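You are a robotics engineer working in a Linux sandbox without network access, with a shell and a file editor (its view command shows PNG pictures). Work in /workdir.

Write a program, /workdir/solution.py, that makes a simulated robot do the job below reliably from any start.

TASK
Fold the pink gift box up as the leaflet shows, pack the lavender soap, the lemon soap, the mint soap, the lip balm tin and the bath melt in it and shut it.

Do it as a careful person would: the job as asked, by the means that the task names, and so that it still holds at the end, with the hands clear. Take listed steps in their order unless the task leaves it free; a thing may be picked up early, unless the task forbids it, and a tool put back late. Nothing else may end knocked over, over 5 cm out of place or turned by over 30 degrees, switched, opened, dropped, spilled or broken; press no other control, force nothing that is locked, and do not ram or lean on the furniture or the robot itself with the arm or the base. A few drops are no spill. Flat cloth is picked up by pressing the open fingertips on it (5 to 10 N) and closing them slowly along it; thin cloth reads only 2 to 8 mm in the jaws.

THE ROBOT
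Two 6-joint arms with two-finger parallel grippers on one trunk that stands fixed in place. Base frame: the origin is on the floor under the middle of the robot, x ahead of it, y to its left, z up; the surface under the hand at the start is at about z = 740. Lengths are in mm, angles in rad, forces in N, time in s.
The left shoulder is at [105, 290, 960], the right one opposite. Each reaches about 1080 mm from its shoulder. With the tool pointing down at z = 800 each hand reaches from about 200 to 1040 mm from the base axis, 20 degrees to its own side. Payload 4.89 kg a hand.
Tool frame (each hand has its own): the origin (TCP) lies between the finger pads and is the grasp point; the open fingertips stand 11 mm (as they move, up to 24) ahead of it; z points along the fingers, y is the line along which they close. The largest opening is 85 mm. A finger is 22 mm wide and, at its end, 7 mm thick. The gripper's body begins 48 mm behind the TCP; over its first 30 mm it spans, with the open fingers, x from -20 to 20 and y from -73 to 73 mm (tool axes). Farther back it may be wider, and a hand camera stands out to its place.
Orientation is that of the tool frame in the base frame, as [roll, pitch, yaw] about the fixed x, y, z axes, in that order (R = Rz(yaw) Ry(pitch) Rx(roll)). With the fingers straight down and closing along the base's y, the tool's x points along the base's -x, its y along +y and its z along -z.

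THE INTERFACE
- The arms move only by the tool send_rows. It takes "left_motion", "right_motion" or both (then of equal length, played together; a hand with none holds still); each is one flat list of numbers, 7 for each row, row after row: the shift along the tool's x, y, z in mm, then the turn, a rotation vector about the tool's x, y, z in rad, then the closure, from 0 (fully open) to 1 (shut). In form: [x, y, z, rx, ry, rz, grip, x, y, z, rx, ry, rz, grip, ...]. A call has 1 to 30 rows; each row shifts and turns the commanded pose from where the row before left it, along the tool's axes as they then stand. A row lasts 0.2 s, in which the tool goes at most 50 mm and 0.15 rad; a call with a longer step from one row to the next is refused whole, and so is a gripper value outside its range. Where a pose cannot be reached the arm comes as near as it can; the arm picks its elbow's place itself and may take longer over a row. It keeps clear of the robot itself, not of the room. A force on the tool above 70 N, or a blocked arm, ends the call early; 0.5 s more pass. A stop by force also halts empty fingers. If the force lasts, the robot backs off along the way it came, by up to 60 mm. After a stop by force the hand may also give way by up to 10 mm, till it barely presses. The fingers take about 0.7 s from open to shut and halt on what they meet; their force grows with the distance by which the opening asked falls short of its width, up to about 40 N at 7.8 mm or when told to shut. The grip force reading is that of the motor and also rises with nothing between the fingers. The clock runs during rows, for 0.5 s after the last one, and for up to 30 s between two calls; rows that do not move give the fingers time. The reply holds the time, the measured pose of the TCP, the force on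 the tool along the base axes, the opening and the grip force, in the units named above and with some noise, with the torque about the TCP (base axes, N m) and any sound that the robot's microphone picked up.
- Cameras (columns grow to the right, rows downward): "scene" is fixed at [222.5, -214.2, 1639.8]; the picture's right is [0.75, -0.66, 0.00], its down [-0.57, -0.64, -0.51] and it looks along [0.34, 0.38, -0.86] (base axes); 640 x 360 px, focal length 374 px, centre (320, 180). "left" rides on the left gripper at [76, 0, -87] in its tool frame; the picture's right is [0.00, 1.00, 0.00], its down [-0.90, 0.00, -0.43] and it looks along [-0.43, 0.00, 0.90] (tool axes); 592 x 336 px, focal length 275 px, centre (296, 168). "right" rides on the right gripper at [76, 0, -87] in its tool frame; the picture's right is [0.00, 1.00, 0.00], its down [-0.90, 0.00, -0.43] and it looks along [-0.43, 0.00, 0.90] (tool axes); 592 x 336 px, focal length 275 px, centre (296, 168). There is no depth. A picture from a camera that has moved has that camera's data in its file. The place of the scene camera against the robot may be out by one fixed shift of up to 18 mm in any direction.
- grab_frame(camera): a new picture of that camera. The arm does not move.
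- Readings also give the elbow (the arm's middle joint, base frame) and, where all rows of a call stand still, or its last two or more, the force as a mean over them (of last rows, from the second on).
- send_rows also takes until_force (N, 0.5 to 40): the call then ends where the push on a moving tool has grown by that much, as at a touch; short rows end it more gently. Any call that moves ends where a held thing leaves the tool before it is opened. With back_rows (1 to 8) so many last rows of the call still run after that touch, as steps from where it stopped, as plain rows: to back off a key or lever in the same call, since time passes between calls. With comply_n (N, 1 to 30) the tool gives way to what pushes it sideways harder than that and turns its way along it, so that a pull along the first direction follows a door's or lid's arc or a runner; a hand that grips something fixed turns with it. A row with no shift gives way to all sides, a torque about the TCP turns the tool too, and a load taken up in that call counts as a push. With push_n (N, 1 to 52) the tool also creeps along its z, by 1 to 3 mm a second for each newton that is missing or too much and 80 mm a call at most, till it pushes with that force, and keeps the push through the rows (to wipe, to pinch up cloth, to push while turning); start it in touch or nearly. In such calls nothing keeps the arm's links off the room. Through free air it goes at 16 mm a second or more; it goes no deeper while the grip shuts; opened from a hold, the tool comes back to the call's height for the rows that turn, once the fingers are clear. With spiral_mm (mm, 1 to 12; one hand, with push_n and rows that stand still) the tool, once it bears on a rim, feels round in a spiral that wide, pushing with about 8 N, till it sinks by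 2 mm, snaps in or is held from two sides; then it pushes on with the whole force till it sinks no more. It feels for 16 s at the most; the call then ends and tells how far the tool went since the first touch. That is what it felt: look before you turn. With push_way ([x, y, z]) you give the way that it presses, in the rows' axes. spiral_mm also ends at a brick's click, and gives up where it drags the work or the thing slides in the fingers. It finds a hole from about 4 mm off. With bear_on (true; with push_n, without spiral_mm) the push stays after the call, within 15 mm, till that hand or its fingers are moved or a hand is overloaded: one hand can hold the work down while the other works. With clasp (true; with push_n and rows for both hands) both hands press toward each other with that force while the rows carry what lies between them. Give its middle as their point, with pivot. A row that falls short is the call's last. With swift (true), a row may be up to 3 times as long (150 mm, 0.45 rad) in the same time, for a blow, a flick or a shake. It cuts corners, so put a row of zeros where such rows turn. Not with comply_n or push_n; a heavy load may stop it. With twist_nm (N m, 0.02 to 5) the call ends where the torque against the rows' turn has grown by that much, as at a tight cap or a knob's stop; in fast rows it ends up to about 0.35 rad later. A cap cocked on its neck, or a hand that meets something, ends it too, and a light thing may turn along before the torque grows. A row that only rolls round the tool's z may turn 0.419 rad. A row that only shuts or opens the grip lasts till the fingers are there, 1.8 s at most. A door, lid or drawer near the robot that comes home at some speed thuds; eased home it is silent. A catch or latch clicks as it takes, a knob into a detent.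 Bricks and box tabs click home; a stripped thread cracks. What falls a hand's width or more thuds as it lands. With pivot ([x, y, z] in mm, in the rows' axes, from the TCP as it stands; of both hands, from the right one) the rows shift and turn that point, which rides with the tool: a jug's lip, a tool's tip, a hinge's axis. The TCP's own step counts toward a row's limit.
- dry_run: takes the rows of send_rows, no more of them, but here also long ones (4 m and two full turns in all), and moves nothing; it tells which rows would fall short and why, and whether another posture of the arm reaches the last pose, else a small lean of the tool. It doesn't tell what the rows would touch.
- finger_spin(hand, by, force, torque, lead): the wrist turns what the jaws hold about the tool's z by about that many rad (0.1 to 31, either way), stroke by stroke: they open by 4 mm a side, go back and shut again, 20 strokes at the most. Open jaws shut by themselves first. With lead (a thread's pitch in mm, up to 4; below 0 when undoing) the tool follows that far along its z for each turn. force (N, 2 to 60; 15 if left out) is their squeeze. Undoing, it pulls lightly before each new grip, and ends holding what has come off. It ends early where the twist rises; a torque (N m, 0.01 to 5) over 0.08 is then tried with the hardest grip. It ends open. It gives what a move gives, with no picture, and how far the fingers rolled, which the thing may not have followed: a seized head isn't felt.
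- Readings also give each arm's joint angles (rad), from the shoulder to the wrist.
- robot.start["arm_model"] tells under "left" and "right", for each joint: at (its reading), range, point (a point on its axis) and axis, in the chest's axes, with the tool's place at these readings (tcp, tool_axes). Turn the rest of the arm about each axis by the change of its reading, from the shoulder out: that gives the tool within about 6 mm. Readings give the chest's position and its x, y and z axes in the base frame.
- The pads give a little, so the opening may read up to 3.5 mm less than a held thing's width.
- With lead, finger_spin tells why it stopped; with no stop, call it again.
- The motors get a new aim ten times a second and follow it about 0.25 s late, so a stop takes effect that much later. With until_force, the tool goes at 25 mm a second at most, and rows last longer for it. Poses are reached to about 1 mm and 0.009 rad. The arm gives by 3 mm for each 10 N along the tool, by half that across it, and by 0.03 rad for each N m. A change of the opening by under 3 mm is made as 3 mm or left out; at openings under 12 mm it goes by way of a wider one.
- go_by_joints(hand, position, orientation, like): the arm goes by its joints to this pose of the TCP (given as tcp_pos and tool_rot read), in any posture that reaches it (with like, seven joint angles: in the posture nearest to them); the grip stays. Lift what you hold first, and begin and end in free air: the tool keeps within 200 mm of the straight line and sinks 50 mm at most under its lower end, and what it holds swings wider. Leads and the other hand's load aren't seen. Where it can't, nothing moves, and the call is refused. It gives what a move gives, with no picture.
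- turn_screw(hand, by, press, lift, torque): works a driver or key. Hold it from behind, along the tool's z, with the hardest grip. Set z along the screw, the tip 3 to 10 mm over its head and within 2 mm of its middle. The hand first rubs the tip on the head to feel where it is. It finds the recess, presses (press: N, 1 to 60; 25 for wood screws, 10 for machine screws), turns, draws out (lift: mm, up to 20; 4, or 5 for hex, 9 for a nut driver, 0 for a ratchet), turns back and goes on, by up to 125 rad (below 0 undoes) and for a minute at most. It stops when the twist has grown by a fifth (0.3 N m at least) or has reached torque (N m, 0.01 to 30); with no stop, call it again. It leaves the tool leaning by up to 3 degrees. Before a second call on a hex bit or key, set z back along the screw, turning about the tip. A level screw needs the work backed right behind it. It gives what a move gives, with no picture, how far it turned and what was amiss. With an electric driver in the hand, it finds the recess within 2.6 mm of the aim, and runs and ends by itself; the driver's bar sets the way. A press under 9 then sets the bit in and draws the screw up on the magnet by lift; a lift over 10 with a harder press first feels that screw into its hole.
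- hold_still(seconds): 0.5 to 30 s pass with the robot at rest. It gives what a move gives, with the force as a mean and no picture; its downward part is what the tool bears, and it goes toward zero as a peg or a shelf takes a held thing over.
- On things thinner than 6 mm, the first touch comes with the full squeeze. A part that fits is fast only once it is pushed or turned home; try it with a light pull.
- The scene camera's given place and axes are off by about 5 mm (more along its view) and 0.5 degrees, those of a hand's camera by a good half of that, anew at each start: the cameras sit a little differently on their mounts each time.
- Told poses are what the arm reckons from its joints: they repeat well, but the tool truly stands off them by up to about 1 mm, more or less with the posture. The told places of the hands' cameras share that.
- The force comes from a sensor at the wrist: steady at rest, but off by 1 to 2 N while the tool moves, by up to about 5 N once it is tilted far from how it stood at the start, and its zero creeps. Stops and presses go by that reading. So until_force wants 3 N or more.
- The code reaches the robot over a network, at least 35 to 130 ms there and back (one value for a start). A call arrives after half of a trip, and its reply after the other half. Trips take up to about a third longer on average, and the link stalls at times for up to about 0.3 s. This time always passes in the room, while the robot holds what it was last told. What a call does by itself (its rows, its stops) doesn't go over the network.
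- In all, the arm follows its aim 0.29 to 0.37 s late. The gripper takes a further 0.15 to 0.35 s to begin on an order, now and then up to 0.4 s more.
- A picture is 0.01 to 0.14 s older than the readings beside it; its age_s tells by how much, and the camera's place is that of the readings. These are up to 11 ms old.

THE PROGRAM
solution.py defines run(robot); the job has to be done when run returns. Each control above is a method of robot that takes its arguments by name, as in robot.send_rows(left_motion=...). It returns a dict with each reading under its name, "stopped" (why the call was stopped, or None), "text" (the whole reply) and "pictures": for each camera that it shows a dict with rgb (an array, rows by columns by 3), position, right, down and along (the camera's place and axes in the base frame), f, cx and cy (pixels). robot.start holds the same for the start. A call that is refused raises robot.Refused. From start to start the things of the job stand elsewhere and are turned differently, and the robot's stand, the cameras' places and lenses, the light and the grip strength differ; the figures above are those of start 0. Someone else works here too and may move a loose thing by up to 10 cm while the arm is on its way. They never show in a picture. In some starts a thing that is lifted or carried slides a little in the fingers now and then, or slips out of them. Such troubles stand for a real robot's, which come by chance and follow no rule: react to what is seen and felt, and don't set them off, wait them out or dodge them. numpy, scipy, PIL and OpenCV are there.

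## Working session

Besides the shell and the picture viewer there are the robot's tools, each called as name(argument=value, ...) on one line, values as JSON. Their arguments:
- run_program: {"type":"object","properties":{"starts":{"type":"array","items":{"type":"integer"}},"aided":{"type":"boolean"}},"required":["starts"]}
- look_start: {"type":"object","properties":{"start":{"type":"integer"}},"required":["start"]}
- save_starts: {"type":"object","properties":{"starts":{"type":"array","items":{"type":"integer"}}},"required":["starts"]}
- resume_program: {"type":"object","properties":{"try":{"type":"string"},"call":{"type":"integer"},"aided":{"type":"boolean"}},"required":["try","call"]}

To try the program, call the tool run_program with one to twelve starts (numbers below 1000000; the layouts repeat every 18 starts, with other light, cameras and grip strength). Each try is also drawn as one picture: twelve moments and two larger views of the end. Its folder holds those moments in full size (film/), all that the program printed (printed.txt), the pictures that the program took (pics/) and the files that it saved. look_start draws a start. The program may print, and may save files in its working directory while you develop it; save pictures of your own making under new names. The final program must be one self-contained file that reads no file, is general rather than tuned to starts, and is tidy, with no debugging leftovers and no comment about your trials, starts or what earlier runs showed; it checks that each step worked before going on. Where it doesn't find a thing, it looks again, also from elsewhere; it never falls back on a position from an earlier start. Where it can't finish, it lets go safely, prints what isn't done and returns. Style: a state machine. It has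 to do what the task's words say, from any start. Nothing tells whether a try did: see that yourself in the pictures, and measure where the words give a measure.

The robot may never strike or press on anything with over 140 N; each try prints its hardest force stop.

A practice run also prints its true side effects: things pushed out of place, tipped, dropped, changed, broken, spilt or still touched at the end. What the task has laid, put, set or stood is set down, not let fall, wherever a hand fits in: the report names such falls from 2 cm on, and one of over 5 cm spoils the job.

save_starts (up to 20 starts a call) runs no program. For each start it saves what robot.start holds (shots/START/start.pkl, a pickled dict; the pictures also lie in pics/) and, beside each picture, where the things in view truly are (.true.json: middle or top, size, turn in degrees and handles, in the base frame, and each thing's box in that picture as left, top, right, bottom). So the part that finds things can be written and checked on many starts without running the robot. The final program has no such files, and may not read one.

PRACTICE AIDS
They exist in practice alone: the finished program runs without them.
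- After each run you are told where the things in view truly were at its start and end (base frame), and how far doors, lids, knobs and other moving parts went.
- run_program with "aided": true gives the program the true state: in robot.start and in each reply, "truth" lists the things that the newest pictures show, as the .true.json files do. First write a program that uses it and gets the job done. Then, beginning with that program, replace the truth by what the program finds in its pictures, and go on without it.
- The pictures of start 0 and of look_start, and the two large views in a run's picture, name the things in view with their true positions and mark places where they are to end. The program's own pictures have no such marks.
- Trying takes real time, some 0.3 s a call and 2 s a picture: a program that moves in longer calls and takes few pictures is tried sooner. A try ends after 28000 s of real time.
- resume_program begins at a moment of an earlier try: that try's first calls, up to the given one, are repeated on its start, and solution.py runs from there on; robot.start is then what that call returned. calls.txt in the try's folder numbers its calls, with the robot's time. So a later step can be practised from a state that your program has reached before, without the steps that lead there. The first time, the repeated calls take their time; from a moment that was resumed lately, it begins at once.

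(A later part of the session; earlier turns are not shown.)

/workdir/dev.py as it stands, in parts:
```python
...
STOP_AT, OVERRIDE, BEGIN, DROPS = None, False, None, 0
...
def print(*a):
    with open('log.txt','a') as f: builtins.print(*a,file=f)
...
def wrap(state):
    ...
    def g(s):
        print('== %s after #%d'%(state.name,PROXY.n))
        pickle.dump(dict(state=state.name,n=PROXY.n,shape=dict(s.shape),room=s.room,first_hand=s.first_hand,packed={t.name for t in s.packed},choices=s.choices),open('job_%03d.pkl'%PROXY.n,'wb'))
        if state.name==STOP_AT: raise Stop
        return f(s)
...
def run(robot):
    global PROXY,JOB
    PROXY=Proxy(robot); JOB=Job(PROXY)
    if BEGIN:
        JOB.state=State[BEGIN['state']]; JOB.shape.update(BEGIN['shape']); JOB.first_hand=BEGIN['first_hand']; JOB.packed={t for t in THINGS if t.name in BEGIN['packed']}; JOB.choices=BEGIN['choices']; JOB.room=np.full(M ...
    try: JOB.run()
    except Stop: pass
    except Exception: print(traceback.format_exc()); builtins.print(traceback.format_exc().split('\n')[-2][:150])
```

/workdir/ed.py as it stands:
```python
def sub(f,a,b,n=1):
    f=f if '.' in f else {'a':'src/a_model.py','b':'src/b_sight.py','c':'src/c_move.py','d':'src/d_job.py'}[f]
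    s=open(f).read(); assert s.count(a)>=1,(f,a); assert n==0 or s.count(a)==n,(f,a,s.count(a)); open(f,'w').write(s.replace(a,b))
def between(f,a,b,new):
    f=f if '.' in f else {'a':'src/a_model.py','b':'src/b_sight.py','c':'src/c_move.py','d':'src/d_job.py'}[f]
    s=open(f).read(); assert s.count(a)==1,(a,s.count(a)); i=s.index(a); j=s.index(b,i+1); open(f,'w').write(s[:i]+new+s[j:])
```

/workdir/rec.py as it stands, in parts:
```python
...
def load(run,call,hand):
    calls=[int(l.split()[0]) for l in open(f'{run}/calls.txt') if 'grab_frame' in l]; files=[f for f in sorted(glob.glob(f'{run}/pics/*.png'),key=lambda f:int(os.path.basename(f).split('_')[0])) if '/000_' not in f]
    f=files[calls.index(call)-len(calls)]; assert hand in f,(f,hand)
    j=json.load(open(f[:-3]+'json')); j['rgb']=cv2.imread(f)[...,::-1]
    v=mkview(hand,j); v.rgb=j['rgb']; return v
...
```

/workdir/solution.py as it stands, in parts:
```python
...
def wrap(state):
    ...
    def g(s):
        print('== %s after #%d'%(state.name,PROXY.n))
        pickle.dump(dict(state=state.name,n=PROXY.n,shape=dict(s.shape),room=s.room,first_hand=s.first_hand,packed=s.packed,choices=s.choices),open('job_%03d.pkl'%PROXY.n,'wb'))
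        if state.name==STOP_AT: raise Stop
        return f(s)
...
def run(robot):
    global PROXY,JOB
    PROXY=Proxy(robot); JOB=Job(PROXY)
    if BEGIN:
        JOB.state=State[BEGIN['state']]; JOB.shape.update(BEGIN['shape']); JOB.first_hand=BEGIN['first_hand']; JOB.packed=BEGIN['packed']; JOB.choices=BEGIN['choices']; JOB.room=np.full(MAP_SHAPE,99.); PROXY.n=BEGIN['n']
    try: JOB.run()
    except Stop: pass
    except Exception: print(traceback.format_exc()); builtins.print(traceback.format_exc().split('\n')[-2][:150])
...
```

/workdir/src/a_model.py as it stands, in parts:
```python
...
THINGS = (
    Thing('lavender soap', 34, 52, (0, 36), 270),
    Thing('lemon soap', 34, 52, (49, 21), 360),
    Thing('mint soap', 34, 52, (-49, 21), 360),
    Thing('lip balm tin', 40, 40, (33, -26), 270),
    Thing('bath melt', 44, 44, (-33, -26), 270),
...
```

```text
truly, parts that move: pink gift box right side turns from 90 (shut) to 0 (open) degrees: 0 at the start, 0 to 159.2 on the way, 89.1 at the end; pink gift box right back ear turns from 90 (shut) to 0 (open) degrees: 0 at the start, -73.2 to 158 on the way, 84.3 at the end; pink gift box back wall turns from 90 (shut) to 0 (open) degrees: -0 at the start, -0.2 to 81.1 on the way, 35.6 at the end; pink gift box right front ear turns from 90 (shut) to 0 (open) degrees: -0 at the start, -73.3 to 160.5 on the way, 89.6 at the end; pink gift box right lid wing turns from 90 (shut) to 0 (open) degrees: 0 at the start, 0 to 172 on the way, 98.4 at the end; pink gift box front wall turns from 90 (shut) to 0 (open) degrees: -0 at the start, -0 to 90.6 on the way, 89.4 at the end; pink gift box lid turns from 90 (shut) to 0 (open) degrees: 0 at the start, 0 to 6.2 on the way, 0.1 at the end; pink gift box wall top turns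 from 90 (shut) to 0 (open) degrees: -0 at the start, -0 to 87.7 on the way, 87.6 at the end
_pickle.PicklingError: Can't pickle <class '<run_path>.Thing'>: import of module '<run_path>' failed

start 23: the program ran to its end; ended at 422 s after 177 calls; force stops 0; side effects: none; picture: runs/032_start23/film.png
truly, at the start (base frame, mm): pink gift box middle [490.0, 186.0, 741.0], turned -117.0 degrees; lavender soap middle [560.0, -41.0, 753.0], turned -139.0 degrees; pink gift box inside top [492.0, 185.0, 743.0], turned -117.0 degrees; lemon soap middle [498.0, -95.0, 753.0], turned -139.0 degrees; mint soap middle [602.0, -89.0, 753.0], turned -139.0 degrees; lip balm tin middle [541.0, -145.0, 753.0], turned -139.0 degrees; bath melt middle [614.0, -163.0, 753.0], turned -139.0 degrees; pink gift box left back ear middle [632.0, 244.0, 741.0], turned to 0.0 degrees (shut 90.0, open 0.0); yellow towel middle [674.0, -474.0, 765.0], its own corners [[714.0, -415.0, 747.0], [774.0, -547.0, 757.0], [670.0, -517.0, 813.0], [590.0, -415.0, 747.0]], 30% lying open; pink gift box left side middle [542.0, 289.0, 741.0], turned to 0.0 degrees (shut 90.0, open 0.0); small towel tub middle [700.0, -475.0, 762.0], turned -90.0 degrees; pink gift box left lid wing middle [716.0, 190.0, 741.0], turned to 0.0 degrees (shut 90.0, open 0.0); white treat tray middle [572.0, -115.0, 747.0], turned -139.0 degrees; pink gift box back wall middle [580.0, 140.0, 741.0], turned to -0.0 degrees (shut 90.0, open 0.0); pink gift box lid middle [665.0, 97.0, 741.0], turned to 0.0 degrees (shut 90.0, open 0.0); pink gift box left front ear middle [451.0, 335.0, 741.0], turned to -0.0 degrees (shut 90.0, open 0.0)
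truly, at the end (base frame, mm): pink gift box middle [487.0, 221.0, 741.0], turned -79.0 degrees; lavender soap middle [519.0, 227.0, 752.0], turned -168.0 degrees; pink gift box inside top [489.0, 221.0, 743.0], turned -79.0 degrees; lemon soap middle [497.0, -96.0, 753.0], turned -138.0 degrees; mint soap middle [601.0, -90.0, 753.0], turned -138.0 degrees; lip balm tin middle [540.0, -146.0, 753.0], turned -138.0 degrees; bath melt middle [614.0, -164.0, 753.0], turned -138.0 degrees; pink gift box wall top middle [415.0, 207.0, 790.0], turned to 82.6 degrees (shut 90.0, open 0.0); pink gift box inner wall middle [419.0, 208.0, 767.0], turned to 96.5 degrees (shut 90.0, open 0.0); pink gift box front wall middle [412.0, 207.0, 766.0], turned to 89.4 degrees (shut 90.0, open 0.0); pink gift box left side middle [470.0, 311.0, 766.0], turned to 89.8 degrees (shut 90.0, open 0.0); pink gift box right side middle [504.0, 131.0, 766.0], turned to 89.0 degrees (shut 90.0, open 0.0); pink gift box left back ear middle [549.0, 298.0, 766.0], turned to 85.8 degrees (shut 90.0, open 0.0); pink gift box right back ear middle [574.0, 171.0, 766.0], turned to 84.8 degrees (shut 90.0, open 0.0); pink gift box back wall middle [581.0, 239.0, 757.0], turned to 39.7 degrees (shut 90.0, open 0.0); pink gift box lid middle [653.0, 252.0, 818.0], turned to 0.2 degrees (shut 90.0, open 0.0)
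truly, parts that move: pink gift box left back ear turns from 90 (shut) to 0 (open) degrees: 0 at the start, -73.5 to 162.4 on the way, 85.8 at the end; pink gift box left side turns from 90 (shut) to 0 (open) degrees: 0 at the start, 0 to 159.3 on the way, 89.8 at the end; pink gift box left lid wing turns from 90 (shut) to 0 (open) degrees: 0 at the start, 0 to 172 on the way, 98.1 at the end; pink gift box back wall turns from 90 (shut) to 0 (open) degrees: -0 at the start, -0.1 to 87.8 on the way, 39.7 at the end; pink gift box lid turns from 90 (shut) to 0 (open) degrees: 0 at the start, 0 to 2.1 on the way, 0.2 at the end; pink gift box left front ear turns from 90 (shut) to 0 (open) degrees: -0 at the start, -73.5 to 161.9 on the way, 89.6 at the end; pink gift box front wall turns from 90 (shut) to 0 (open) degrees: -0 at the start, -0.1 to 90.5 on the way, 89.4 at the end; pink gift box wall top turns from 90 (shut) to 0 (open) degrees: -0 at the start, -0 to 82.6 on the way, 82.6 at the end
_pickle.PicklingError: Can't pickle <class '<run_path>.Thing'>: import of module '<run_path>' failed

start 24: the program ran to its end; ended at 436 s after 177 calls; force stops 0; side effects: none; picture: runs/032_start24/film.png
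truly, at the start (base frame, mm): pink gift box middle [477.0, 114.0, 741.0], turned 19.0 degrees; lavender soap middle [418.0, -244.0, 753.0], turned -30.0 degrees; pink gift box inside top [477.0, 116.0, 743.0], turned 19.0 degrees; lemon soap middle [489.0, -285.0, 753.0], turned -30.0 degrees; mint soap middle [450.0, -189.0, 753.0], turned -30.0 degrees; lip balm tin middle [523.0, -228.0, 753.0], turned -30.0 degrees; bath melt middle [516.0, -153.0, 753.0], turned -30.0 degrees; yellow towel middle [674.0, -474.0, 765.0], its own corners [[714.0, -414.0, 747.0], [774.0, -547.0, 757.0], [671.0, -516.0, 813.0], [590.0, -414.0, 747.0]], 30% lying open; pink gift box right side middle [587.0, 151.0, 741.0], turned to 0.0 degrees (shut 90.0, open 0.0); pink gift box right back ear middle [554.0, 246.0, 741.0], turned to 0.0 degrees (shut 90.0, open 0.0); small towel tub middle [700.0, -475.0, 762.0], turned -90.0 degrees; pink gift box right front ear middle [620.0, 55.0, 741.0], turned to -0.0 degrees (shut 90.0, open 0.0); pink gift box back wall middle [444.0, 209.0, 741.0], turned to -0.0 degrees (shut 90.0, open 0.0); pink gift box right lid wing middle [512.0, 337.0, 741.0], turned to 0.0 degrees (shut 90.0, open 0.0); white treat tray middle [484.0, -209.0, 747.0], turned -30.0 degrees; pink gift box front wall middle [510.0, 19.0, 741.0], turned to -0.0 degrees (shut 90.0, open 0.0)
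truly, at the end (base frame, mm): pink gift box middle [471.0, 142.0, 741.0], turned -70.0 degrees; lavender soap middle [503.0, 155.0, 752.0], turned 20.0 degrees; pink gift box inside top [473.0, 142.0, 743.0], turned -70.0 degrees; mint soap middle [450.0, -189.0, 753.0], turned -30.0 degrees; bath melt middle [516.0, -153.0, 753.0], turned -30.0 degrees; pink gift box wall top middle [402.0, 116.0, 790.0], turned to 87.7 degrees (shut 90.0, open 0.0); pink gift box inner wall middle [406.0, 117.0, 766.0], turned to 91.4 degrees (shut 90.0, open 0.0); pink gift box front wall middle [399.0, 115.0, 766.0], turned to 89.4 degrees (shut 90.0, open 0.0); pink gift box left side middle [439.0, 228.0, 766.0], turned to 89.6 degrees (shut 90.0, open 0.0); pink gift box right side middle [503.0, 55.0, 766.0], turned to 89.2 degrees (shut 90.0, open 0.0); pink gift box left back ear middle [519.0, 228.0, 766.0], turned to 85.5 degrees (shut 90.0, open 0.0); pink gift box right back ear middle [564.0, 107.0, 766.0], turned to 85.0 degrees (shut 90.0, open 0.0); pink gift box back wall middle [560.0, 174.0, 757.0], turned to 39.3 degrees (shut 90.0, open 0.0); pink gift box lid middle [630.0, 200.0, 818.0], turned to 0.3 degrees (shut 90.0, open 0.0); pink gift box left lid wing middle [592.0, 276.0, 833.0], turned to 98.5 degrees (shut 90.0, open 0.0); pink gift box right lid wing middle [650.0, 118.0, 833.0], turned to 98.4 degrees (shut 90.0, open 0.0)
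truly, parts that move: pink gift box right side turns from 90 (shut) to 0 (open) degrees: 0 at the start, 0 to 158.7 on the way, 89.2 at the end; pink gift box right back ear turns from 90 (shut) to 0 (open) degrees: 0 at the start, -71.4 to 161.3 on the way, 85 at the end; pink gift box right front ear turns from 90 (shut) to 0 (open) degrees: -0 at the start, -71.4 to 161.9 on the way, 89.6 at the end; pink gift box back wall turns from 90 (shut) to 0 (open) degrees: -0 at the start, -0.1 to 87 on the way, 39.3 at the end; pink gift box right lid wing turns from 90 (shut) to 0 (open) degrees: 0 at the start, 0 to 172 on the way, 98.4 at the end; pink gift box front wall turns from 90 (shut) to 0 (open) degrees: -0 at the start, -0.1 to 90.6 on the way, 89.4 at the end; pink gift box inner wall turns from 90 (shut) to 0 (open) degrees: -0 at the start, -0 to 127.2 on the way, 91.4 at the end; pink gift box lid turns from 90 (shut) to 0 (open) degrees: -0 at the start, -0 to 2.1 on the way, 0.3 at the end
_pickle.PicklingError: Can't pickle <class '<run_path>.Thing'>: import of module '<run_path>' failed

start 28: the program ran to its end; ended at 436 s after 190 calls; force stops 0; side effects: none; picture: runs/032_start28/film.png
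truly, at the start (base frame, mm): pink gift box middle [452.0, 177.0, 741.0], turned -30.0 degrees; lavender soap middle [552.0, -147.0, 753.0], turned -167.0 degrees; pink gift box inside top [452.0, 178.0, 743.0], turned -30.0 degrees; lemon soap middle [472.0, -165.0, 753.0], turned -167.0 degrees; mint soap middle [566.0, -209.0, 753.0], turned -167.0 degrees; lip balm tin middle [485.0, -229.0, 753.0], turned -167.0 degrees; bath melt middle [541.0, -280.0, 753.0], turned -167.0 degrees; pink gift box right side middle [552.0, 119.0, 741.0], turned to 0.0 degrees (shut 90.0, open 0.0); white treat tray middle [527.0, -218.0, 747.0], turned -167.0 degrees; pink gift box right front ear middle [500.0, 30.0, 741.0], turned to -0.0 degrees (shut 90.0, open 0.0); yellow towel middle [624.0, -524.0, 765.0], its own corners [[664.0, -464.0, 747.0], [724.0, -597.0, 757.0], [621.0, -566.0, 813.0], [540.0, -464.0, 747.0]], 30% lying open; pink gift box right back ear middle [602.0, 206.0, 741.0], turned to 0.0 degrees (shut 90.0, open 0.0); small towel tub middle [650.0, -525.0, 762.0], turned -90.0 degrees; pink gift box front wall middle [401.0, 90.0, 741.0], turned to -0.0 degrees (shut 90.0, open 0.0); pink gift box wall top middle [387.0, 66.0, 741.0], turned to -0.0 degrees (shut 90.0, open 0.0); pink gift box back wall middle [502.0, 264.0, 741.0], turned to -0.0 degrees (shut 90.0, open 0.0)
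truly, at the end (base frame, mm): pink gift box middle [449.0, 125.0, 741.0], turned -69.0 degrees; lavender soap middle [483.0, 138.0, 752.0], turned -159.0 degrees; pink gift box inside top [450.0, 126.0, 743.0], turned -69.0 degrees; lemon soap middle [472.0, -165.0, 753.0], turned -167.0 degrees; mint soap middle [566.0, -209.0, 753.0], turned -167.0 degrees; lip balm tin middle [485.0, -229.0, 753.0], turned -167.0 degrees; pink gift box wall top middle [380.0, 99.0, 790.0], turned to 87.0 degrees (shut 90.0, open 0.0); pink gift box inner wall middle [384.0, 101.0, 766.0], turned to 92.1 degrees (shut 90.0, open 0.0); pink gift box front wall middle [377.0, 98.0, 766.0], turned to 89.4 degrees (shut 90.0, open 0.0); pink gift box right side middle [481.0, 39.0, 766.0], turned to 89.1 degrees (shut 90.0, open 0.0); pink gift box left side middle [417.0, 211.0, 766.0], turned to 89.6 degrees (shut 90.0, open 0.0); pink gift box right back ear middle [542.0, 91.0, 766.0], turned to 84.9 degrees (shut 90.0, open 0.0); pink gift box left back ear middle [496.0, 212.0, 766.0], turned to 85.5 degrees (shut 90.0, open 0.0); pink gift box back wall middle [538.0, 159.0, 757.0], turned to 38.9 degrees (shut 90.0, open 0.0); pink gift box lid middle [607.0, 185.0, 817.0], turned to 0.2 degrees (shut 90.0, open 0.0); pink gift box right lid wing middle [629.0, 103.0, 833.0], turned to 98.3 degrees (shut 90.0, open 0.0)
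truly, parts that move: pink gift box right side turns from 90 (shut) to 0 (open) degrees: 0 at the start, 0 to 159.6 on the way, 89.1 at the end; pink gift box right front ear turns from 90 (shut) to 0 (open) degrees: -0 at the start, -74.3 to 160 on the way, 89.6 at the end; pink gift box right back ear turns from 90 (shut) to 0 (open) degrees: 0 at the start, -74.3 to 160.4 on the way, 84.9 at the end; pink gift box front wall turns from 90 (shut) to 0 (open) degrees: -0 at the start, -0.1 to 90.5 on the way, 89.4 at the end; pink gift box wall top turns from 90 (shut) to 0 (open) degrees: -0 at the start, -0 to 87.1 on the way, 87 at the end; pink gift box back wall turns from 90 (shut) to 0 (open) degrees: -0 at the start, -0 to 86.5 on the way, 38.9 at the end; pink gift box lid turns from 90 (shut) to 0 (open) degrees: 0 at the start, 0 to 2.6 on the way, 0.2 at the end; pink gift box right lid wing turns from 90 (shut) to 0 (open) degrees: 0 at the start, 0 to 172 on the way, 98.3 at the end
_pickle.PicklingError: Can't pickle <class '<run_path>.Thing'>: import of module '<run_path>' failed

start 30: the program ran to its end; ended at 642 s after 293 calls; force stops 0; side effects: none; picture: runs/032_start30/film.png
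truly, at the start (base frame, mm): pink gift box middle [472.0, 88.0, 741.0], turned -54.0 degrees; lavender soap middle [255.0, -179.0, 753.0], turned -91.0 degrees; pink gift box inside top [474.0, 89.0, 743.0], turned -54.0 degrees; lemon soap middle [255.0, -261.0, 753.0], turned -91.0 degrees; mint soap middle [319.0, -179.0, 753.0], turned -91.0 degrees; lip balm tin middle [321.0, -262.0, 753.0], turned -91.0 degrees; bath melt middle [383.0, -220.0, 753.0], turned -91.0 degrees; yellow towel middle [574.0, -524.0, 765.0], its own corners [[614.0, -465.0, 747.0], [674.0, -597.0, 757.0], [570.0, -567.0, 813.0], [490.0, -465.0, 747.0]], 30% lying open; small towel tub middle [600.0, -525.0, 762.0], turned -90.0 degrees; pink gift box right side middle [540.0, -6.0, 741.0], turned to 0.0 degrees (shut 90.0, open 0.0); pink gift box right back ear middle [621.0, 53.0, 741.0], turned to 0.0 degrees (shut 90.0, open 0.0); pink gift box back wall middle [554.0, 147.0, 741.0], turned to -0.0 degrees (shut 90.0, open 0.0); pink gift box right front ear middle [457.0, -66.0, 741.0], turned to -0.0 degrees (shut 90.0, open 0.0); pink gift box right lid wing middle [695.0, 120.0, 741.0], turned to 0.0 degrees (shut 90.0, open 0.0); pink gift box front wall middle [391.0, 28.0, 741.0], turned to -0.0 degrees (shut 90.0, open 0.0); pink gift box lid middle [631.0, 203.0, 741.0], turned to 0.0 degrees (shut 90.0, open 0.0)
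truly, at the end (base frame, mm): pink gift box middle [422.0, 99.0, 741.0], turned -69.0 degrees; lavender soap middle [458.0, 113.0, 752.0], turned -159.0 degrees; pink gift box inside top [424.0, 100.0, 743.0], turned -69.0 degrees; lip balm tin middle [321.0, -262.0, 753.0], turned -91.0 degrees; bath melt middle [383.0, -220.0, 753.0], turned -91.0 degrees; pink gift box wall top middle [353.0, 73.0, 790.0], turned to 88.0 degrees (shut 90.0, open 0.0); pink gift box inner wall middle [357.0, 75.0, 766.0], turned to 91.1 degrees (shut 90.0, open 0.0); pink gift box front wall middle [350.0, 72.0, 766.0], turned to 89.4 degrees (shut 90.0, open 0.0); pink gift box left side middle [389.0, 185.0, 766.0], turned to 89.1 degrees (shut 90.0, open 0.0); pink gift box right side middle [455.0, 14.0, 766.0], turned to 89.1 degrees (shut 90.0, open 0.0); pink gift box left back ear middle [469.0, 187.0, 766.0], turned to 85.7 degrees (shut 90.0, open 0.0); pink gift box right back ear middle [516.0, 66.0, 766.0], turned to 84.5 degrees (shut 90.0, open 0.0); pink gift box back wall middle [512.0, 134.0, 756.0], turned to 36.6 degrees (shut 90.0, open 0.0); pink gift box lid middle [583.0, 161.0, 813.0], turned to 0.1 degrees (shut 90.0, open 0.0); pink gift box left lid wing middle [545.0, 237.0, 829.0], turned to 96.4 degrees (shut 90.0, open 0.0); pink gift box right lid wing middle [606.0, 79.0, 829.0], turned to 98.2 degrees (shut 90.0, open 0.0)
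truly, parts that move: pink gift box right side turns from 90 (shut) to 0 (open) degrees: 0 at the start, 0 to 159.5 on the way, 89.1 at the end; pink gift box right back ear turns from 90 (shut) to 0 (open) degrees: 0 at the start, -74.2 to 159.1 on the way, 84.5 at the end; pink gift box back wall turns from 90 (shut) to 0 (open) degrees: -0 at the start, -0.1 to 83.3 on the way, 36.6 at the end; pink gift box right front ear turns from 90 (shut) to 0 (open) degrees: -0 at the start, -74.2 to 161.2 on the way, 89.6 at the end; pink gift box right lid wing turns from 90 (shut) to 0 (open) degrees: 0 at the start, 0 to 172 on the way, 98.2 at the end; pink gift box front wall turns from 90 (shut) to 0 (open) degrees: -0 at the start, -0.1 to 90.6 on the way, 89.4 at the end; pink gift box lid turns from 90 (shut) to 0 (open) degrees: 0 at the start, 0 to 5.7 on the way, 0.1 at the end; pink gift box left lid wing turns from 90 (shut) to 0 (open) degrees: 0 at the start, 0 to 169.6 on the way, 96.4 at the end
_pickle.PicklingError: Can't pickle <class '<run_path>.Thing'>: import of module '<run_path>' failed

start 33: the program ran to its end; ended at 406 s after 178 calls; force stops 0; side effects: none; picture: runs/032_start33/film.png
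truly, at the start (base frame, mm): pink gift box middle [559.0, 80.0, 741.0], turned -77.0 degrees; lavender soap middle [518.0, -157.0, 753.0], turned -86.0 degrees; pink gift box inside top [561.0, 81.0, 743.0], turned -77.0 degrees; lemon soap middle [523.0, -239.0, 753.0], turned -86.0 degrees; mint soap middle [582.0, -153.0, 753.0], turned -86.0 degrees; lip balm tin middle [589.0, -236.0, 753.0], turned -86.0 degrees; bath melt middle [648.0, -189.0, 753.0], turned -86.0 degrees; yellow towel middle [674.0, -474.0, 765.0], its own corners [[714.0, -414.0, 747.0], [774.0, -547.0, 757.0], [671.0, -516.0, 813.0], [590.0, -414.0, 747.0]], 30% lying open; small towel tub middle [700.0, -475.0, 762.0], turned -90.0 degrees; white treat tray middle [585.0, -193.0, 747.0], turned -86.0 degrees; pink gift box front wall middle [461.0, 59.0, 741.0], turned to -0.0 degrees (shut 90.0, open 0.0); pink gift box left side middle [534.0, 193.0, 741.0], turned to 0.0 degrees (shut 90.0, open 0.0); pink gift box back wall middle [658.0, 102.0, 741.0], turned to -0.0 degrees (shut 90.0, open 0.0); pink gift box wall top middle [434.0, 53.0, 741.0], turned to -0.0 degrees (shut 90.0, open 0.0); pink gift box right side middle [585.0, -32.0, 741.0], turned to 0.0 degrees (shut 90.0, open 0.0); pink gift box left front ear middle [434.0, 171.0, 741.0], turned to -0.0 degrees (shut 90.0, open 0.0)
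truly, at the end (base frame, mm): pink gift box middle [501.0, 114.0, 741.0], turned -69.0 degrees; lavender soap middle [534.0, 127.0, 752.0], turned -159.0 degrees; pink gift box inside top [503.0, 115.0, 743.0], turned -69.0 degrees; lemon soap middle [523.0, -239.0, 753.0], turned -86.0 degrees; mint soap middle [582.0, -153.0, 753.0], turned -86.0 degrees; lip balm tin middle [589.0, -236.0, 753.0], turned -86.0 degrees; bath melt middle [648.0, -189.0, 753.0], turned -86.0 degrees; pink gift box wall top middle [432.0, 88.0, 790.0], turned to 87.7 degrees (shut 90.0, open 0.0); pink gift box inner wall middle [436.0, 89.0, 766.0], turned to 91.5 degrees (shut 90.0, open 0.0); pink gift box front wall middle [429.0, 87.0, 766.0], turned to 89.4 degrees (shut 90.0, open 0.0); pink gift box left side middle [468.0, 200.0, 766.0], turned to 89.7 degrees (shut 90.0, open 0.0); pink gift box right side middle [534.0, 29.0, 766.0], turned to 89.2 degrees (shut 90.0, open 0.0); pink gift box left back ear middle [548.0, 202.0, 766.0], turned to 85.4 degrees (shut 90.0, open 0.0); pink gift box right back ear middle [595.0, 81.0, 766.0], turned to 84.8 degrees (shut 90.0, open 0.0); pink gift box back wall middle [590.0, 149.0, 756.0], turned to 37.6 degrees (shut 90.0, open 0.0); pink gift box lid middle [661.0, 176.0, 815.0], turned to 0.2 degrees (shut 90.0, open 0.0)
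truly, parts that move: pink gift box front wall turns from 90 (shut) to 0 (open) degrees: -0 at the start, -0 to 90.5 on the way, 89.4 at the end; pink gift box left side turns from 90 (shut) to 0 (open) degrees: 0 at the start, 0 to 160 on the way, 89.7 at the end; pink gift box back wall turns from 90 (shut) to 0 (open) degrees: -0 at the start, -0 to 84.7 on the way, 37.6 at the end; pink gift box wall top turns from 90 (shut) to 0 (open) degrees: -0 at the start, -0 to 87.7 on the way, 87.7 at the end; pink gift box right side turns from 90 (shut) to 0 (open) degrees: 0 at the start, 0 to 159 on the way, 89.2 at the end; pink gift box left front ear turns from 90 (shut) to 0 (open) degrees: -0 at the start, -75.7 to 163 on the way, 89.6 at the end; pink gift box right front ear turns from 90 (shut) to 0 (open) degrees: -0 at the start, -72.5 to 161.7 on the way, 89.6 at the end; pink gift box left back ear turns from 90 (shut) to 0 (open) degrees: 0 at the start, -75.7 to 162.2 on the way, 85.4 at the end
_pickle.PicklingError: Can't pickle <class '<run_path>.Thing'>: import of module '<run_path>' failed

start 34: the program ran to its end; ended at 473 s after 202 calls; force stops 0; side effects: none; picture: runs/032_start34/film.png
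truly, at the start (base frame, mm): pink gift box middle [451.0, 358.0, 741.0], turned -82.0 degrees; lavender soap middle [422.0, -78.0, 753.0], turned -16.0 degrees; pink gift box inside top [453.0, 358.0, 743.0], turned -82.0 degrees; lemon soap middle [501.0, -100.0, 753.0], turned -16.0 degrees; mint soap middle [440.0, -16.0, 753.0], turned -16.0 degrees; lip balm tin middle [520.0, -37.0, 753.0], turned -16.0 degrees; bath melt middle [496.0, 34.0, 753.0], turned -16.0 degrees; pink gift box back wall middle [551.0, 371.0, 741.0], turned to -0.0 degrees (shut 90.0, open 0.0); pink gift box left back ear middle [535.0, 485.0, 741.0], turned to 0.0 degrees (shut 90.0, open 0.0); pink gift box lid middle [646.0, 384.0, 741.0], turned to 0.0 degrees (shut 90.0, open 0.0); pink gift box right back ear middle [565.0, 257.0, 741.0], turned to 0.0 degrees (shut 90.0, open 0.0); pink gift box left side middle [436.0, 473.0, 741.0], turned to 0.0 degrees (shut 90.0, open 0.0); pink gift box right side middle [466.0, 243.0, 741.0], turned to 0.0 degrees (shut 90.0, open 0.0); pink gift box left lid wing middle [635.0, 488.0, 741.0], turned to 0.0 degrees (shut 90.0, open 0.0); pink gift box right lid wing middle [662.0, 280.0, 741.0], turned to 0.0 degrees (shut 90.0, open 0.0); pink gift box front wall middle [351.0, 345.0, 741.0], turned to -0.0 degrees (shut 90.0, open 0.0)
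truly, at the end (base frame, mm): pink gift box middle [439.0, 233.0, 741.0], turned -75.0 degrees; lavender soap middle [463.0, 239.0, 752.0], turned 16.0 degrees; pink gift box inside top [441.0, 233.0, 743.0], turned -75.0 degrees; lemon soap middle [502.0, -95.0, 753.0], turned -16.0 degrees; mint soap middle [442.0, -10.0, 753.0], turned -17.0 degrees; lip balm tin middle [522.0, -32.0, 753.0], turned -16.0 degrees; bath melt middle [498.0, 39.0, 753.0], turned -17.0 degrees; pink gift box wall top middle [369.0, 213.0, 790.0], turned to 85.5 degrees (shut 90.0, open 0.0); pink gift box inner wall middle [372.0, 214.0, 766.0], turned to 93.6 degrees (shut 90.0, open 0.0); pink gift box front wall middle [365.0, 212.0, 766.0], turned to 89.4 degrees (shut 90.0, open 0.0); pink gift box right side middle [464.0, 144.0, 766.0], turned to 89.1 degrees (shut 90.0, open 0.0); pink gift box left side middle [415.0, 321.0, 766.0], turned to 89.8 degrees (shut 90.0, open 0.0); pink gift box right back ear middle [530.0, 190.0, 766.0], turned to 85.0 degrees (shut 90.0, open 0.0); pink gift box left back ear middle [495.0, 315.0, 766.0], turned to 85.9 degrees (shut 90.0, open 0.0); pink gift box back wall middle [531.0, 258.0, 757.0], turned to 39.9 degrees (shut 90.0, open 0.0); pink gift box lid middle [602.0, 278.0, 819.0], turned to 0.3 degrees (shut 90.0, open 0.0)
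truly, parts that move: pink gift box back wall turns from 90 (shut) to 0 (open) degrees: -0 at the start, -0.3 to 88.4 on the way, 39.9 at the end; pink gift box left back ear turns from 90 (shut) to 0 (open) degrees: 0 at the start, -75.5 to 164.2 on the way, 85.9 at the end; pink gift box lid turns from 90 (shut) to 0 (open) degrees: 0 at the start, 0 to 1.7 on the way, 0.3 at the end; pink gift box right back ear turns from 90 (shut) to 0 (open) degrees: 0 at the start, -72.6 to 160.5 on the way, 85 at the end; pink gift box left side turns from 90 (shut) to 0 (open) degrees: 0 at the start, 0 to 159.9 on the way, 89.8 at the end; pink gift box right side turns from 90 (shut) to 0 (open) degrees: 0 at the start, 0 to 159 on the way, 89.1 at the end; pink gift box left lid wing turns from 90 (shut) to 0 (open) degrees: 0 at the start, 0 to 172 on the way, 98.3 at the end; pink gift box right lid wing turns from 90 (shut) to 0 (open) degrees: 0 at the start, 0 to 172 on the way, 98.4 at the end
_pickle.PicklingError: Can't pickle <class '<run_path>.Thing'>: import of module '<run_path>' failed

start 27: the program ran to its end; ended at 426 s after 184 calls; force stops 0; side effects: none; picture: runs/032_start27/film.png
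truly, at the start (base frame, mm): pink gift box middle [454.0, 233.0, 741.0], turned 14.0 degrees; lavender soap middle [345.0, -61.0, 753.0], turned -72.0 degrees; pink gift box inside top [453.0, 235.0, 743.0], turned 14.0 degrees; lemon soap middle [370.0, -139.0, 753.0], turned -72.0 degrees; mint soap middle [405.0, -41.0, 753.0], turned -72.0 degrees; lip balm tin middle [433.0, -119.0, 753.0], turned -72.0 degrees; bath melt middle [479.0, -59.0, 753.0], turned -72.0 degrees; pink gift box right back ear middle [541.0, 358.0, 741.0], turned to 0.0 degrees (shut 90.0, open 0.0); pink gift box right side middle [566.0, 261.0, 741.0], turned to 0.0 degrees (shut 90.0, open 0.0); pink gift box right lid wing middle [507.0, 452.0, 741.0], turned to 0.0 degrees (shut 90.0, open 0.0); pink gift box back wall middle [429.0, 331.0, 741.0], turned to -0.0 degrees (shut 90.0, open 0.0); pink gift box right front ear middle [591.0, 162.0, 741.0], turned to -0.0 degrees (shut 90.0, open 0.0); yellow towel middle [624.0, -374.0, 765.0], its own corners [[664.0, -315.0, 747.0], [724.0, -447.0, 757.0], [620.0, -417.0, 813.0], [540.0, -315.0, 747.0]], 30% lying open; gift box leaflet middle [928.0, 307.0, 873.0], turned -94.0 degrees; pink gift box lid middle [406.0, 423.0, 741.0], turned to 0.0 degrees (shut 90.0, open 0.0); small towel tub middle [650.0, -375.0, 762.0], turned -90.0 degrees
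truly, at the end (base frame, mm): pink gift box middle [439.0, 202.0, 741.0], turned -69.0 degrees; lavender soap middle [475.0, 213.0, 752.0], turned -160.0 degrees; pink gift box inside top [440.0, 202.0, 743.0], turned -69.0 degrees; lemon soap middle [370.0, -139.0, 753.0], turned -72.0 degrees; mint soap middle [405.0, -41.0, 753.0], turned -72.0 degrees; lip balm tin middle [433.0, -119.0, 753.0], turned -72.0 degrees; bath melt middle [479.0, -59.0, 753.0], turned -72.0 degrees; pink gift box wall top middle [370.0, 176.0, 790.0], turned to 88.3 degrees (shut 90.0, open 0.0); pink gift box inner wall middle [374.0, 177.0, 766.0], turned to 90.9 degrees (shut 90.0, open 0.0); pink gift box front wall middle [367.0, 175.0, 766.0], turned to 89.4 degrees (shut 90.0, open 0.0); pink gift box right side middle [471.0, 116.0, 766.0], turned to 89.5 degrees (shut 90.0, open 0.0); pink gift box left side middle [407.0, 287.0, 766.0], turned to 90.7 degrees (shut 90.0, open 0.0); pink gift box right back ear middle [532.0, 167.0, 766.0], turned to 85.3 degrees (shut 90.0, open 0.0); pink gift box left back ear middle [486.0, 288.0, 765.0], turned to 86.7 degrees (shut 90.0, open 0.0); pink gift box back wall middle [528.0, 235.0, 757.0], turned to 38.4 degrees (shut 90.0, open 0.0); pink gift box lid middle [598.0, 261.0, 816.0], turned to 0.2 degrees (shut 90.0, open 0.0)
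truly, parts that move: pink gift box right back ear turns from 90 (shut) to 0 (open) degrees: 0 at the start, -72 to 162.7 on the way, 85.3 at the end; pink gift box right side turns from 90 (shut) to 0 (open) degrees: 0 at the start, 0 to 158.9 on the way, 89.5 at the end; pink gift box right lid wing turns from 90 (shut) to 0 (open) degrees: 0 at the start, 0 to 172 on the way, 98.1 at the end; pink gift box back wall turns from 90 (shut) to 0 (open) degrees: -0 at the start, -0.3 to 86 on the way, 38.4 at the end; pink gift box right front ear turns from 90 (shut) to 0 (open) degrees: -0 at the start, -72 to 164.7 on the way, 89.6 at the end; pink gift box lid turns from 90 (shut) to 0 (open) degrees: 0 at the start, 0 to 3.2 on the way, 0.2 at the end; pink gift box front wall turns from 90 (shut) to 0 (open) degrees: -0 at the start, -0.1 to 90.5 on the way, 89.4 at the end; pink gift box wall top turns from 90 (shut) to 0 (open) degrees: -0 at the start, -0 to 88.3 on the way, 88.3 at the end
_pickle.PicklingError: Can't pickle <class '<run_path>.Thing'>: import of module '<run_path>' failed
```

```bash
cd /workdir && python3 - <<'E'
from ed import *
sub('dev.py','packed=s.packed,','packed={t.name for t in s.packed},')
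sub('dev.py',"JOB.packed=BEGIN['packed']","JOB.packed={t for t in THINGS if t.name in BEGIN['packed']}")
E
for s in 18 19 20 23 24 28 30 33 34 27; do echo "=== $s"; grep -hE "^Setback|TILT" runs/032_start$s/log.txt | cut -c1-110; done; awk '/== PACK/{p=1} p' runs/032_start30/log.txt | grep -E "FIND|Setback|pick|put|set_down" | cut -c1-130 | tail -32
python3 - <<'E'
import json,glob,pickle
for f in sorted(glob.glob('/workdir/shots/*/'),key=lambda f:int(f.split('/')[-2]))[:18]:
    T={}
    for j in glob.glob(f+'**/*.true.json',recursive=True):
        d=json.load(open(j)); d=d if isinstance(d,list) else d.get('things',d.get('truth',[]))
        for t in d: T[t['name']]=t
    print(f.split('/')[-2],[(round(T[n]['centre'][0]),round(T[n]['centre'][1])) for n in T if any(k in n for k in('soap','tin','melt'))])
E
```

```text
=== 18
Setback while packing the things: DEV DROP of lavender soap.
Setback while packing the things: an arm could not reach.
Setback while packing the things: stopped in row 7 (right hand): the held thing left the tool.
  FIND #202 lavender soap r320 err(9.2 4.2 -15.0) TILT 26 z24 
  FIND #204 lavender soap r110 err(0.3 3.3 1.0) TILT 26 z24 
  FIND #206 lavender soap r40 err(-1.5 5.4 -1.0) TILT 26 z24 
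=== 19
Setback while packing the things: DEV DROP of lavender soap.
Setback while packing the things: an arm could not reach.
  FIND #182 lavender soap r320 err(5.0 -1.6 -8.0) TILT 20 z21 
  FIND #184 lavender soap r110 err(1.2 3.6 2.0) TILT 20 z21 
  FIND #186 lavender soap r40 err(0.6 5.4 1.0) TILT 20 z21 
=== 20
Setback while folding the lid's wings and flap: the flap does not stand.
=== 23
=== 24
=== 28
Setback while folding the lid's wings and flap: the flap does not stand.
=== 30
Setback while folding the lid's wings and flap: the flap does not stand.
Setback while packing the things: the lavender soap is nowhere to be seen.
Setback while packing the things: the lavender soap is nowhere to be seen.
Setback while packing the things: the lavender soap is nowhere to be seen.
Setback while packing the things: the lavender soap is nowhere to be seen.
Setback while packing the things: the lavender soap is nowhere to be seen.
Setback while packing the things: DEV DROP of lavender soap.
Setback while packing the things: an arm could not reach.
=== 33
=== 34
Setback while packing the things: DEV DROP of lavender soap.
Setback while packing the things: an arm could not reach.
  FIND #189 lavender soap r320 err(6.2 7.0 0.0) TILT 0 z31 
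  FIND #191 lavender soap r110 err(6.3 1.6 -1.0) TILT 0 z31 
  FIND #193 lavender soap r40 err(9.4 2.5 0.0) TILT 0 z31 
=== 27
  FIND #239 lavender soap r320 None  
  FIND #241 lavender soap r320 None  
Setback while packing the things: the lavender soap is nowhere to be seen.
  FIND #248 lavender soap r320 None  
  FIND #250 lavender soap r320 None  
  FIND #252 lavender soap r320 None  
  FIND #254 lavender soap r320 None  
  FIND #256 lavender soap r320 None  
  FIND #258 lavender soap r320 None  
Setback while packing the things: the lavender soap is nowhere to be seen.
  FIND #265 lavender soap r320 err(7.9 2.1 1.0)  
  FIND #267 lavender soap r110 err(-0.8 2.8 1.0)  
  FIND #269 lavender soap r40 err(-0.8 2.8 1.0)  
#270 597s pick r (198.3 -255.1 44.2) F(1 -0 -0) w45/0
#271 599s pick r (198.5 -255.3 6.6) F(0 0 -0) w45/0
#272 601s pick r (198.4 -255.2 6.7) F(0 1 0) w34/21
#273 603s put r (180.0 -145.7 43.9) F(1 0 -0) w45/0
Setback while packing the things: DEV DROP of lavender soap.
#274 604s put_back r (179.0 -145.3 112.4) F(1 -0 -1) w29/0
Setback while packing the things: an arm could not reach.
  FIND #281 lavender soap r320 err(1.2 1.9 0.0)  
  FIND #283 lavender soap r110 err(-0.2 1.6 0.0)  
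  FIND #285 lavender soap r40 err(-0.8 0.8 0.0)  
#286 626s pick r (137.2 -174.4 44.1) F(1 -0 -0) w45/0
#287 628s pick r (137.7 -174.8 7.1) F(1 0 -0) w45/0
#288 630s pick r (138.0 -174.8 7.1) F(0 0 -0) w34/21
#289 633s put r (-1.2 37.3 74.9) F(1 -0 -0) w34/21
#290 637s set_down r (0.0 37.3 9.9) F(0 1 1) w34/21 stopped in row 2 (right hand): the force on the tool changed by as much as was
#291 639s set_down r (0.1 36.5 75.4) F(1 1 -0) w39/0
  FIND #293 lavender soap r14 err(-0.3 2.2 0.0)  
    pickle.dump(dict(state=state.name,n=PROXY.n,shape=dict(s.shape),room=s.room,first_hand=s.first_hand,packed=s.packed,choices=s.
_pickle.PicklingError: Can't pickle <class '<run_path>.Thing'>: import of module '<run_path>' failed
0 [(619, -43), (575, 26), (565, -77), (519, -8), (490, -78)]
1 [(430, -253), (448, -173), (367, -240), (383, -158), (313, -187)]
2 [(484, -163), (418, -168)]
3 [(401, -225), (481, -245), (416, -163), (497, -181), (470, -110)]
4 [(334, -142), (363, -219), (394, -120), (425, -197), (468, -134)]
5 [(560, -41), (498, -95), (602, -89), (541, -145), (614, -163)]
6 [(418, -244), (489, -285), (450, -189), (523, -228), (516, -153)]
7 [(553, -291), (562, -209), (490, -284), (497, -201), (430, -237)]
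8 [(644, -142), (575, -97), (610, -196), (539, -152), (541, -228)]
9 [(345, -61), (370, -139), (405, -41), (433, -119), (479, -59)]
10 [(552, -147), (472, -165), (566, -209), (485, -229), (541, -280)]
11 [(451, -79), (377, -115), (479, -136), (406, -175), (472, -211)]
12 [(255, -178), (319, -179), (321, -262), (383, -220)]
13 [(523, -93), (457, -45), (486, -145), (417, -98), (416, -173)]
14 [(339, -41), (361, -120), (401, -24), (425, -103), (473, -45)]
15 [(518, -157), (523, -239), (582, -153), (589, -236), (648, -189)]
16 [(422, -78), (501, -100), (440, -16), (520, -37), (496, 34)]
17 [(519, -266), (558, -193), (463, -236), (500, -162), (425, -171)]
```

```bash
cd /workdir && for s in 20 28 30; do echo "=== $s"; grep -B12 -A12 -m1 "flap does not" runs/032_start$s/log.txt | grep -E "pry|fold|TRACK" | cut -c1-110; done; for s in 18 23 33 34; do echo "== $s"; awk '/== LID_P/{p=1} /== LOWER/{p=0} p' runs/032_start$s/log.txt | grep -E "pry l \(-?[0-9]\.|pry l \(-?[0-9] " | cut -c1-100; done
```

```text
=== 20
#125 302s fold l (-1.8 329.5 81.9) F(1 0 -0) w0/20
#126 304s pry l (-2.0 327.2 1.0) F(1 1 -0) w0/20
#127 306s pry l (-1.6 318.4 1.5) F(-1 3 1) w0/15
#128 307s pry l (-1.5 318.2 2.2) F(0 11 0) w0/15
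#129 312s pry l (-0.7 299.6 25.2) F(-0 0 -0) w0/20 y=176
#130 313s pry l (-1.2 327.1 9.7) F(-0 -0 0) w0/20
#131 319s fold l (-0.8 264.9 28.8) F(0 1 1) w0/20
#132 321s fold l (-1.0 304.6 80.4) F(1 0 0) w0/20
  TRACK #135 ok=1 a=0.88 cpu 0.6 (480.7 177.6 -68.4) f=-1 t=1
Setback while folding the lid's wings and flap: the flap does not stand.
  TRACK #139 ok=1 a=0.88 cpu 0.7 (480.6 177.0 -68.2) f=-1 t=1
#142 340s fold l (-1.6 329.2 79.1) F(0 0 -0) w0/20
#143 342s pry l (-1.9 327.1 -0.1) F(-1 -1 6) w0/20
#144 344s pry l (-1.7 318.4 0.0) F(0 3 4) w0/15
#145 346s pry l (-1.7 318.4 0.4) F(1 12 1) w0/15
#146 350s pry l (-1.4 305.1 26.1) F(1 10 7) w0/16 f=51 y=175
#147 352s pry l (-0.8 327.2 4.9) F(1 1 0) w0/20 f=24
=== 28
  TRACK #130 ok=1 a=0.87 cpu 0.7 (450.5 127.8 -70.0) lw=95 t=1
#133 308s fold l (-0.0 326.9 80.2) F(-0 -0 1) w0/20
#134 310s pry l (-0.4 324.4 0.9) F(-1 -0 1) w0/21
#135 311s pry l (-0.4 318.0 1.2) F(-1 8 1) w0/15
#136 316s pry l (1.1 298.6 23.6) F(-0 -0 0) w0/20 y=126
#137 318s pry l (1.2 326.8 8.1) F(-0 -0 1) w0/20
#138 323s fold l (0.2 264.7 27.2) F(-0 0 1) w0/20
#139 325s fold l (0.9 304.6 78.6) F(-0 -0 0) w0/20
  TRACK #142 ok=1 a=0.88 cpu 0.5 (450.2 127.0 -69.8) f=-3 t=1
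Setback while folding the lid's wings and flap: the flap does not stand.
  TRACK #146 ok=1 a=0.87 cpu 0.6 (450.2 126.9 -69.8) f=-3 t=1
#149 344s fold l (-1.0 326.0 79.6) F(-0 -0 0) w0/19
#150 345s pry l (-1.1 324.6 -0.6) F(-0 0 2) w0/19
#151 347s pry l (-1.0 318.3 0.2) F(1 11 1) w0/15
#152 351s pry l (-0.4 305.8 28.9) F(-2 18 14) w0/15 f=47 y=125
#153 353s pry l (0.2 326.0 5.7) F(-0 -1 1) w0/19 f=20
#154 359s fold l (-0.0 264.5 26.6) F(-2 3 3) w0/14 f=120
=== 30
  TRACK #132 ok=1 a=0.86 cpu 0.7 (424.3 101.3 -69.2) lw=96 t=1
#135 324s fold l (-2.8 328.3 82.2) F(-0 1 -0) w0/30
#136 326s pry l (-3.0 326.9 1.2) F(-0 0 -1) w0/30
#137 328s pry l (-2.5 318.0 1.6) F(0 6 -1) w0/27
#138 333s pry l (-2.1 298.4 24.7) F(-0 0 -0) w0/29 f=6 y=100
#139 335s pry l (-1.5 327.3 8.8) F(0 0 -0) w0/29
#140 341s fold l (-1.1 265.2 27.7) F(-1 1 -0) w0/30
#141 343s fold l (-2.1 304.5 79.6) F(-0 0 -1) w0/29
  TRACK #144 ok=1 a=0.87 cpu 0.8 (424.2 101.3 -69.3) f=2 t=1
Setback while folding the lid's wings and flap: the flap does not stand.
  TRACK #148 ok=1 a=0.86 cpu 0.7 (424.0 101.2 -69.2) f=2 t=1
#151 363s fold l (-2.2 326.3 79.4) F(-0 0 -1) w0/30
#152 364s pry l (-2.6 325.0 0.2) F(-1 -1 5) w0/30
#153 366s pry l (-2.9 317.7 0.4) F(0 10 0) w0/27
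#154 371s pry l (-3.3 298.7 22.5) F(-0 6 2) w0/27 f=60
#155 373s pry l (-2.6 324.7 5.3) F(0 0 -0) w0/30 f=28
#156 378s fold l (-2.3 263.5 25.4) F(-1 4 0) w0/27 f=124
== 18
#143 338s pry l (0.1 325.9 -0.1) F(1 -1 1) w0/28
#144 340s pry l (-0.0 318.4 0.5) F(-1 7 -1) w0/29
#145 345s pry l (0.1 306.1 29.4) F(-2 16 10) w0/29 f=47
#146 346s pry l (0.2 327.3 7.2) F(0 -0 0) w0/28 f=20
== 23
#137 328s pry l (-1.3 324.7 0.1) F(0 0 0) w0/22
#138 330s pry l (-1.6 318.0 1.4) F(0 11 -0) w0/17
#139 335s pry l (-1.2 304.5 30.3) F(-1 14 10) w0/17 f=49
#140 336s pry l (-0.6 326.1 7.7) F(0 -0 -0) w0/22 f=22
== 33
#138 313s pry l (-0.9 326.2 0.4) F(-0 0 2) w0/18
#139 315s pry l (-1.1 318.1 0.0) F(-2 6 0) w0/14
#140 320s pry l (-1.4 307.1 28.7) F(-3 18 12) w0/13 f=45 y=115
#141 322s pry l (0.4 326.9 6.7) F(0 0 1) w0/18 f=20
== 34
#145 349s pry l (-1.5 324.4 -0.5) F(-0 -1 3) w0/18
#146 351s pry l (-1.5 318.0 0.0) F(1 10 0) w0/14
#147 356s pry l (-1.8 306.0 28.9) F(-2 18 13) w0/14 f=47 y=233
#148 358s pry l (-0.9 326.7 5.9) F(-0 -0 0) w0/18 f=20
```

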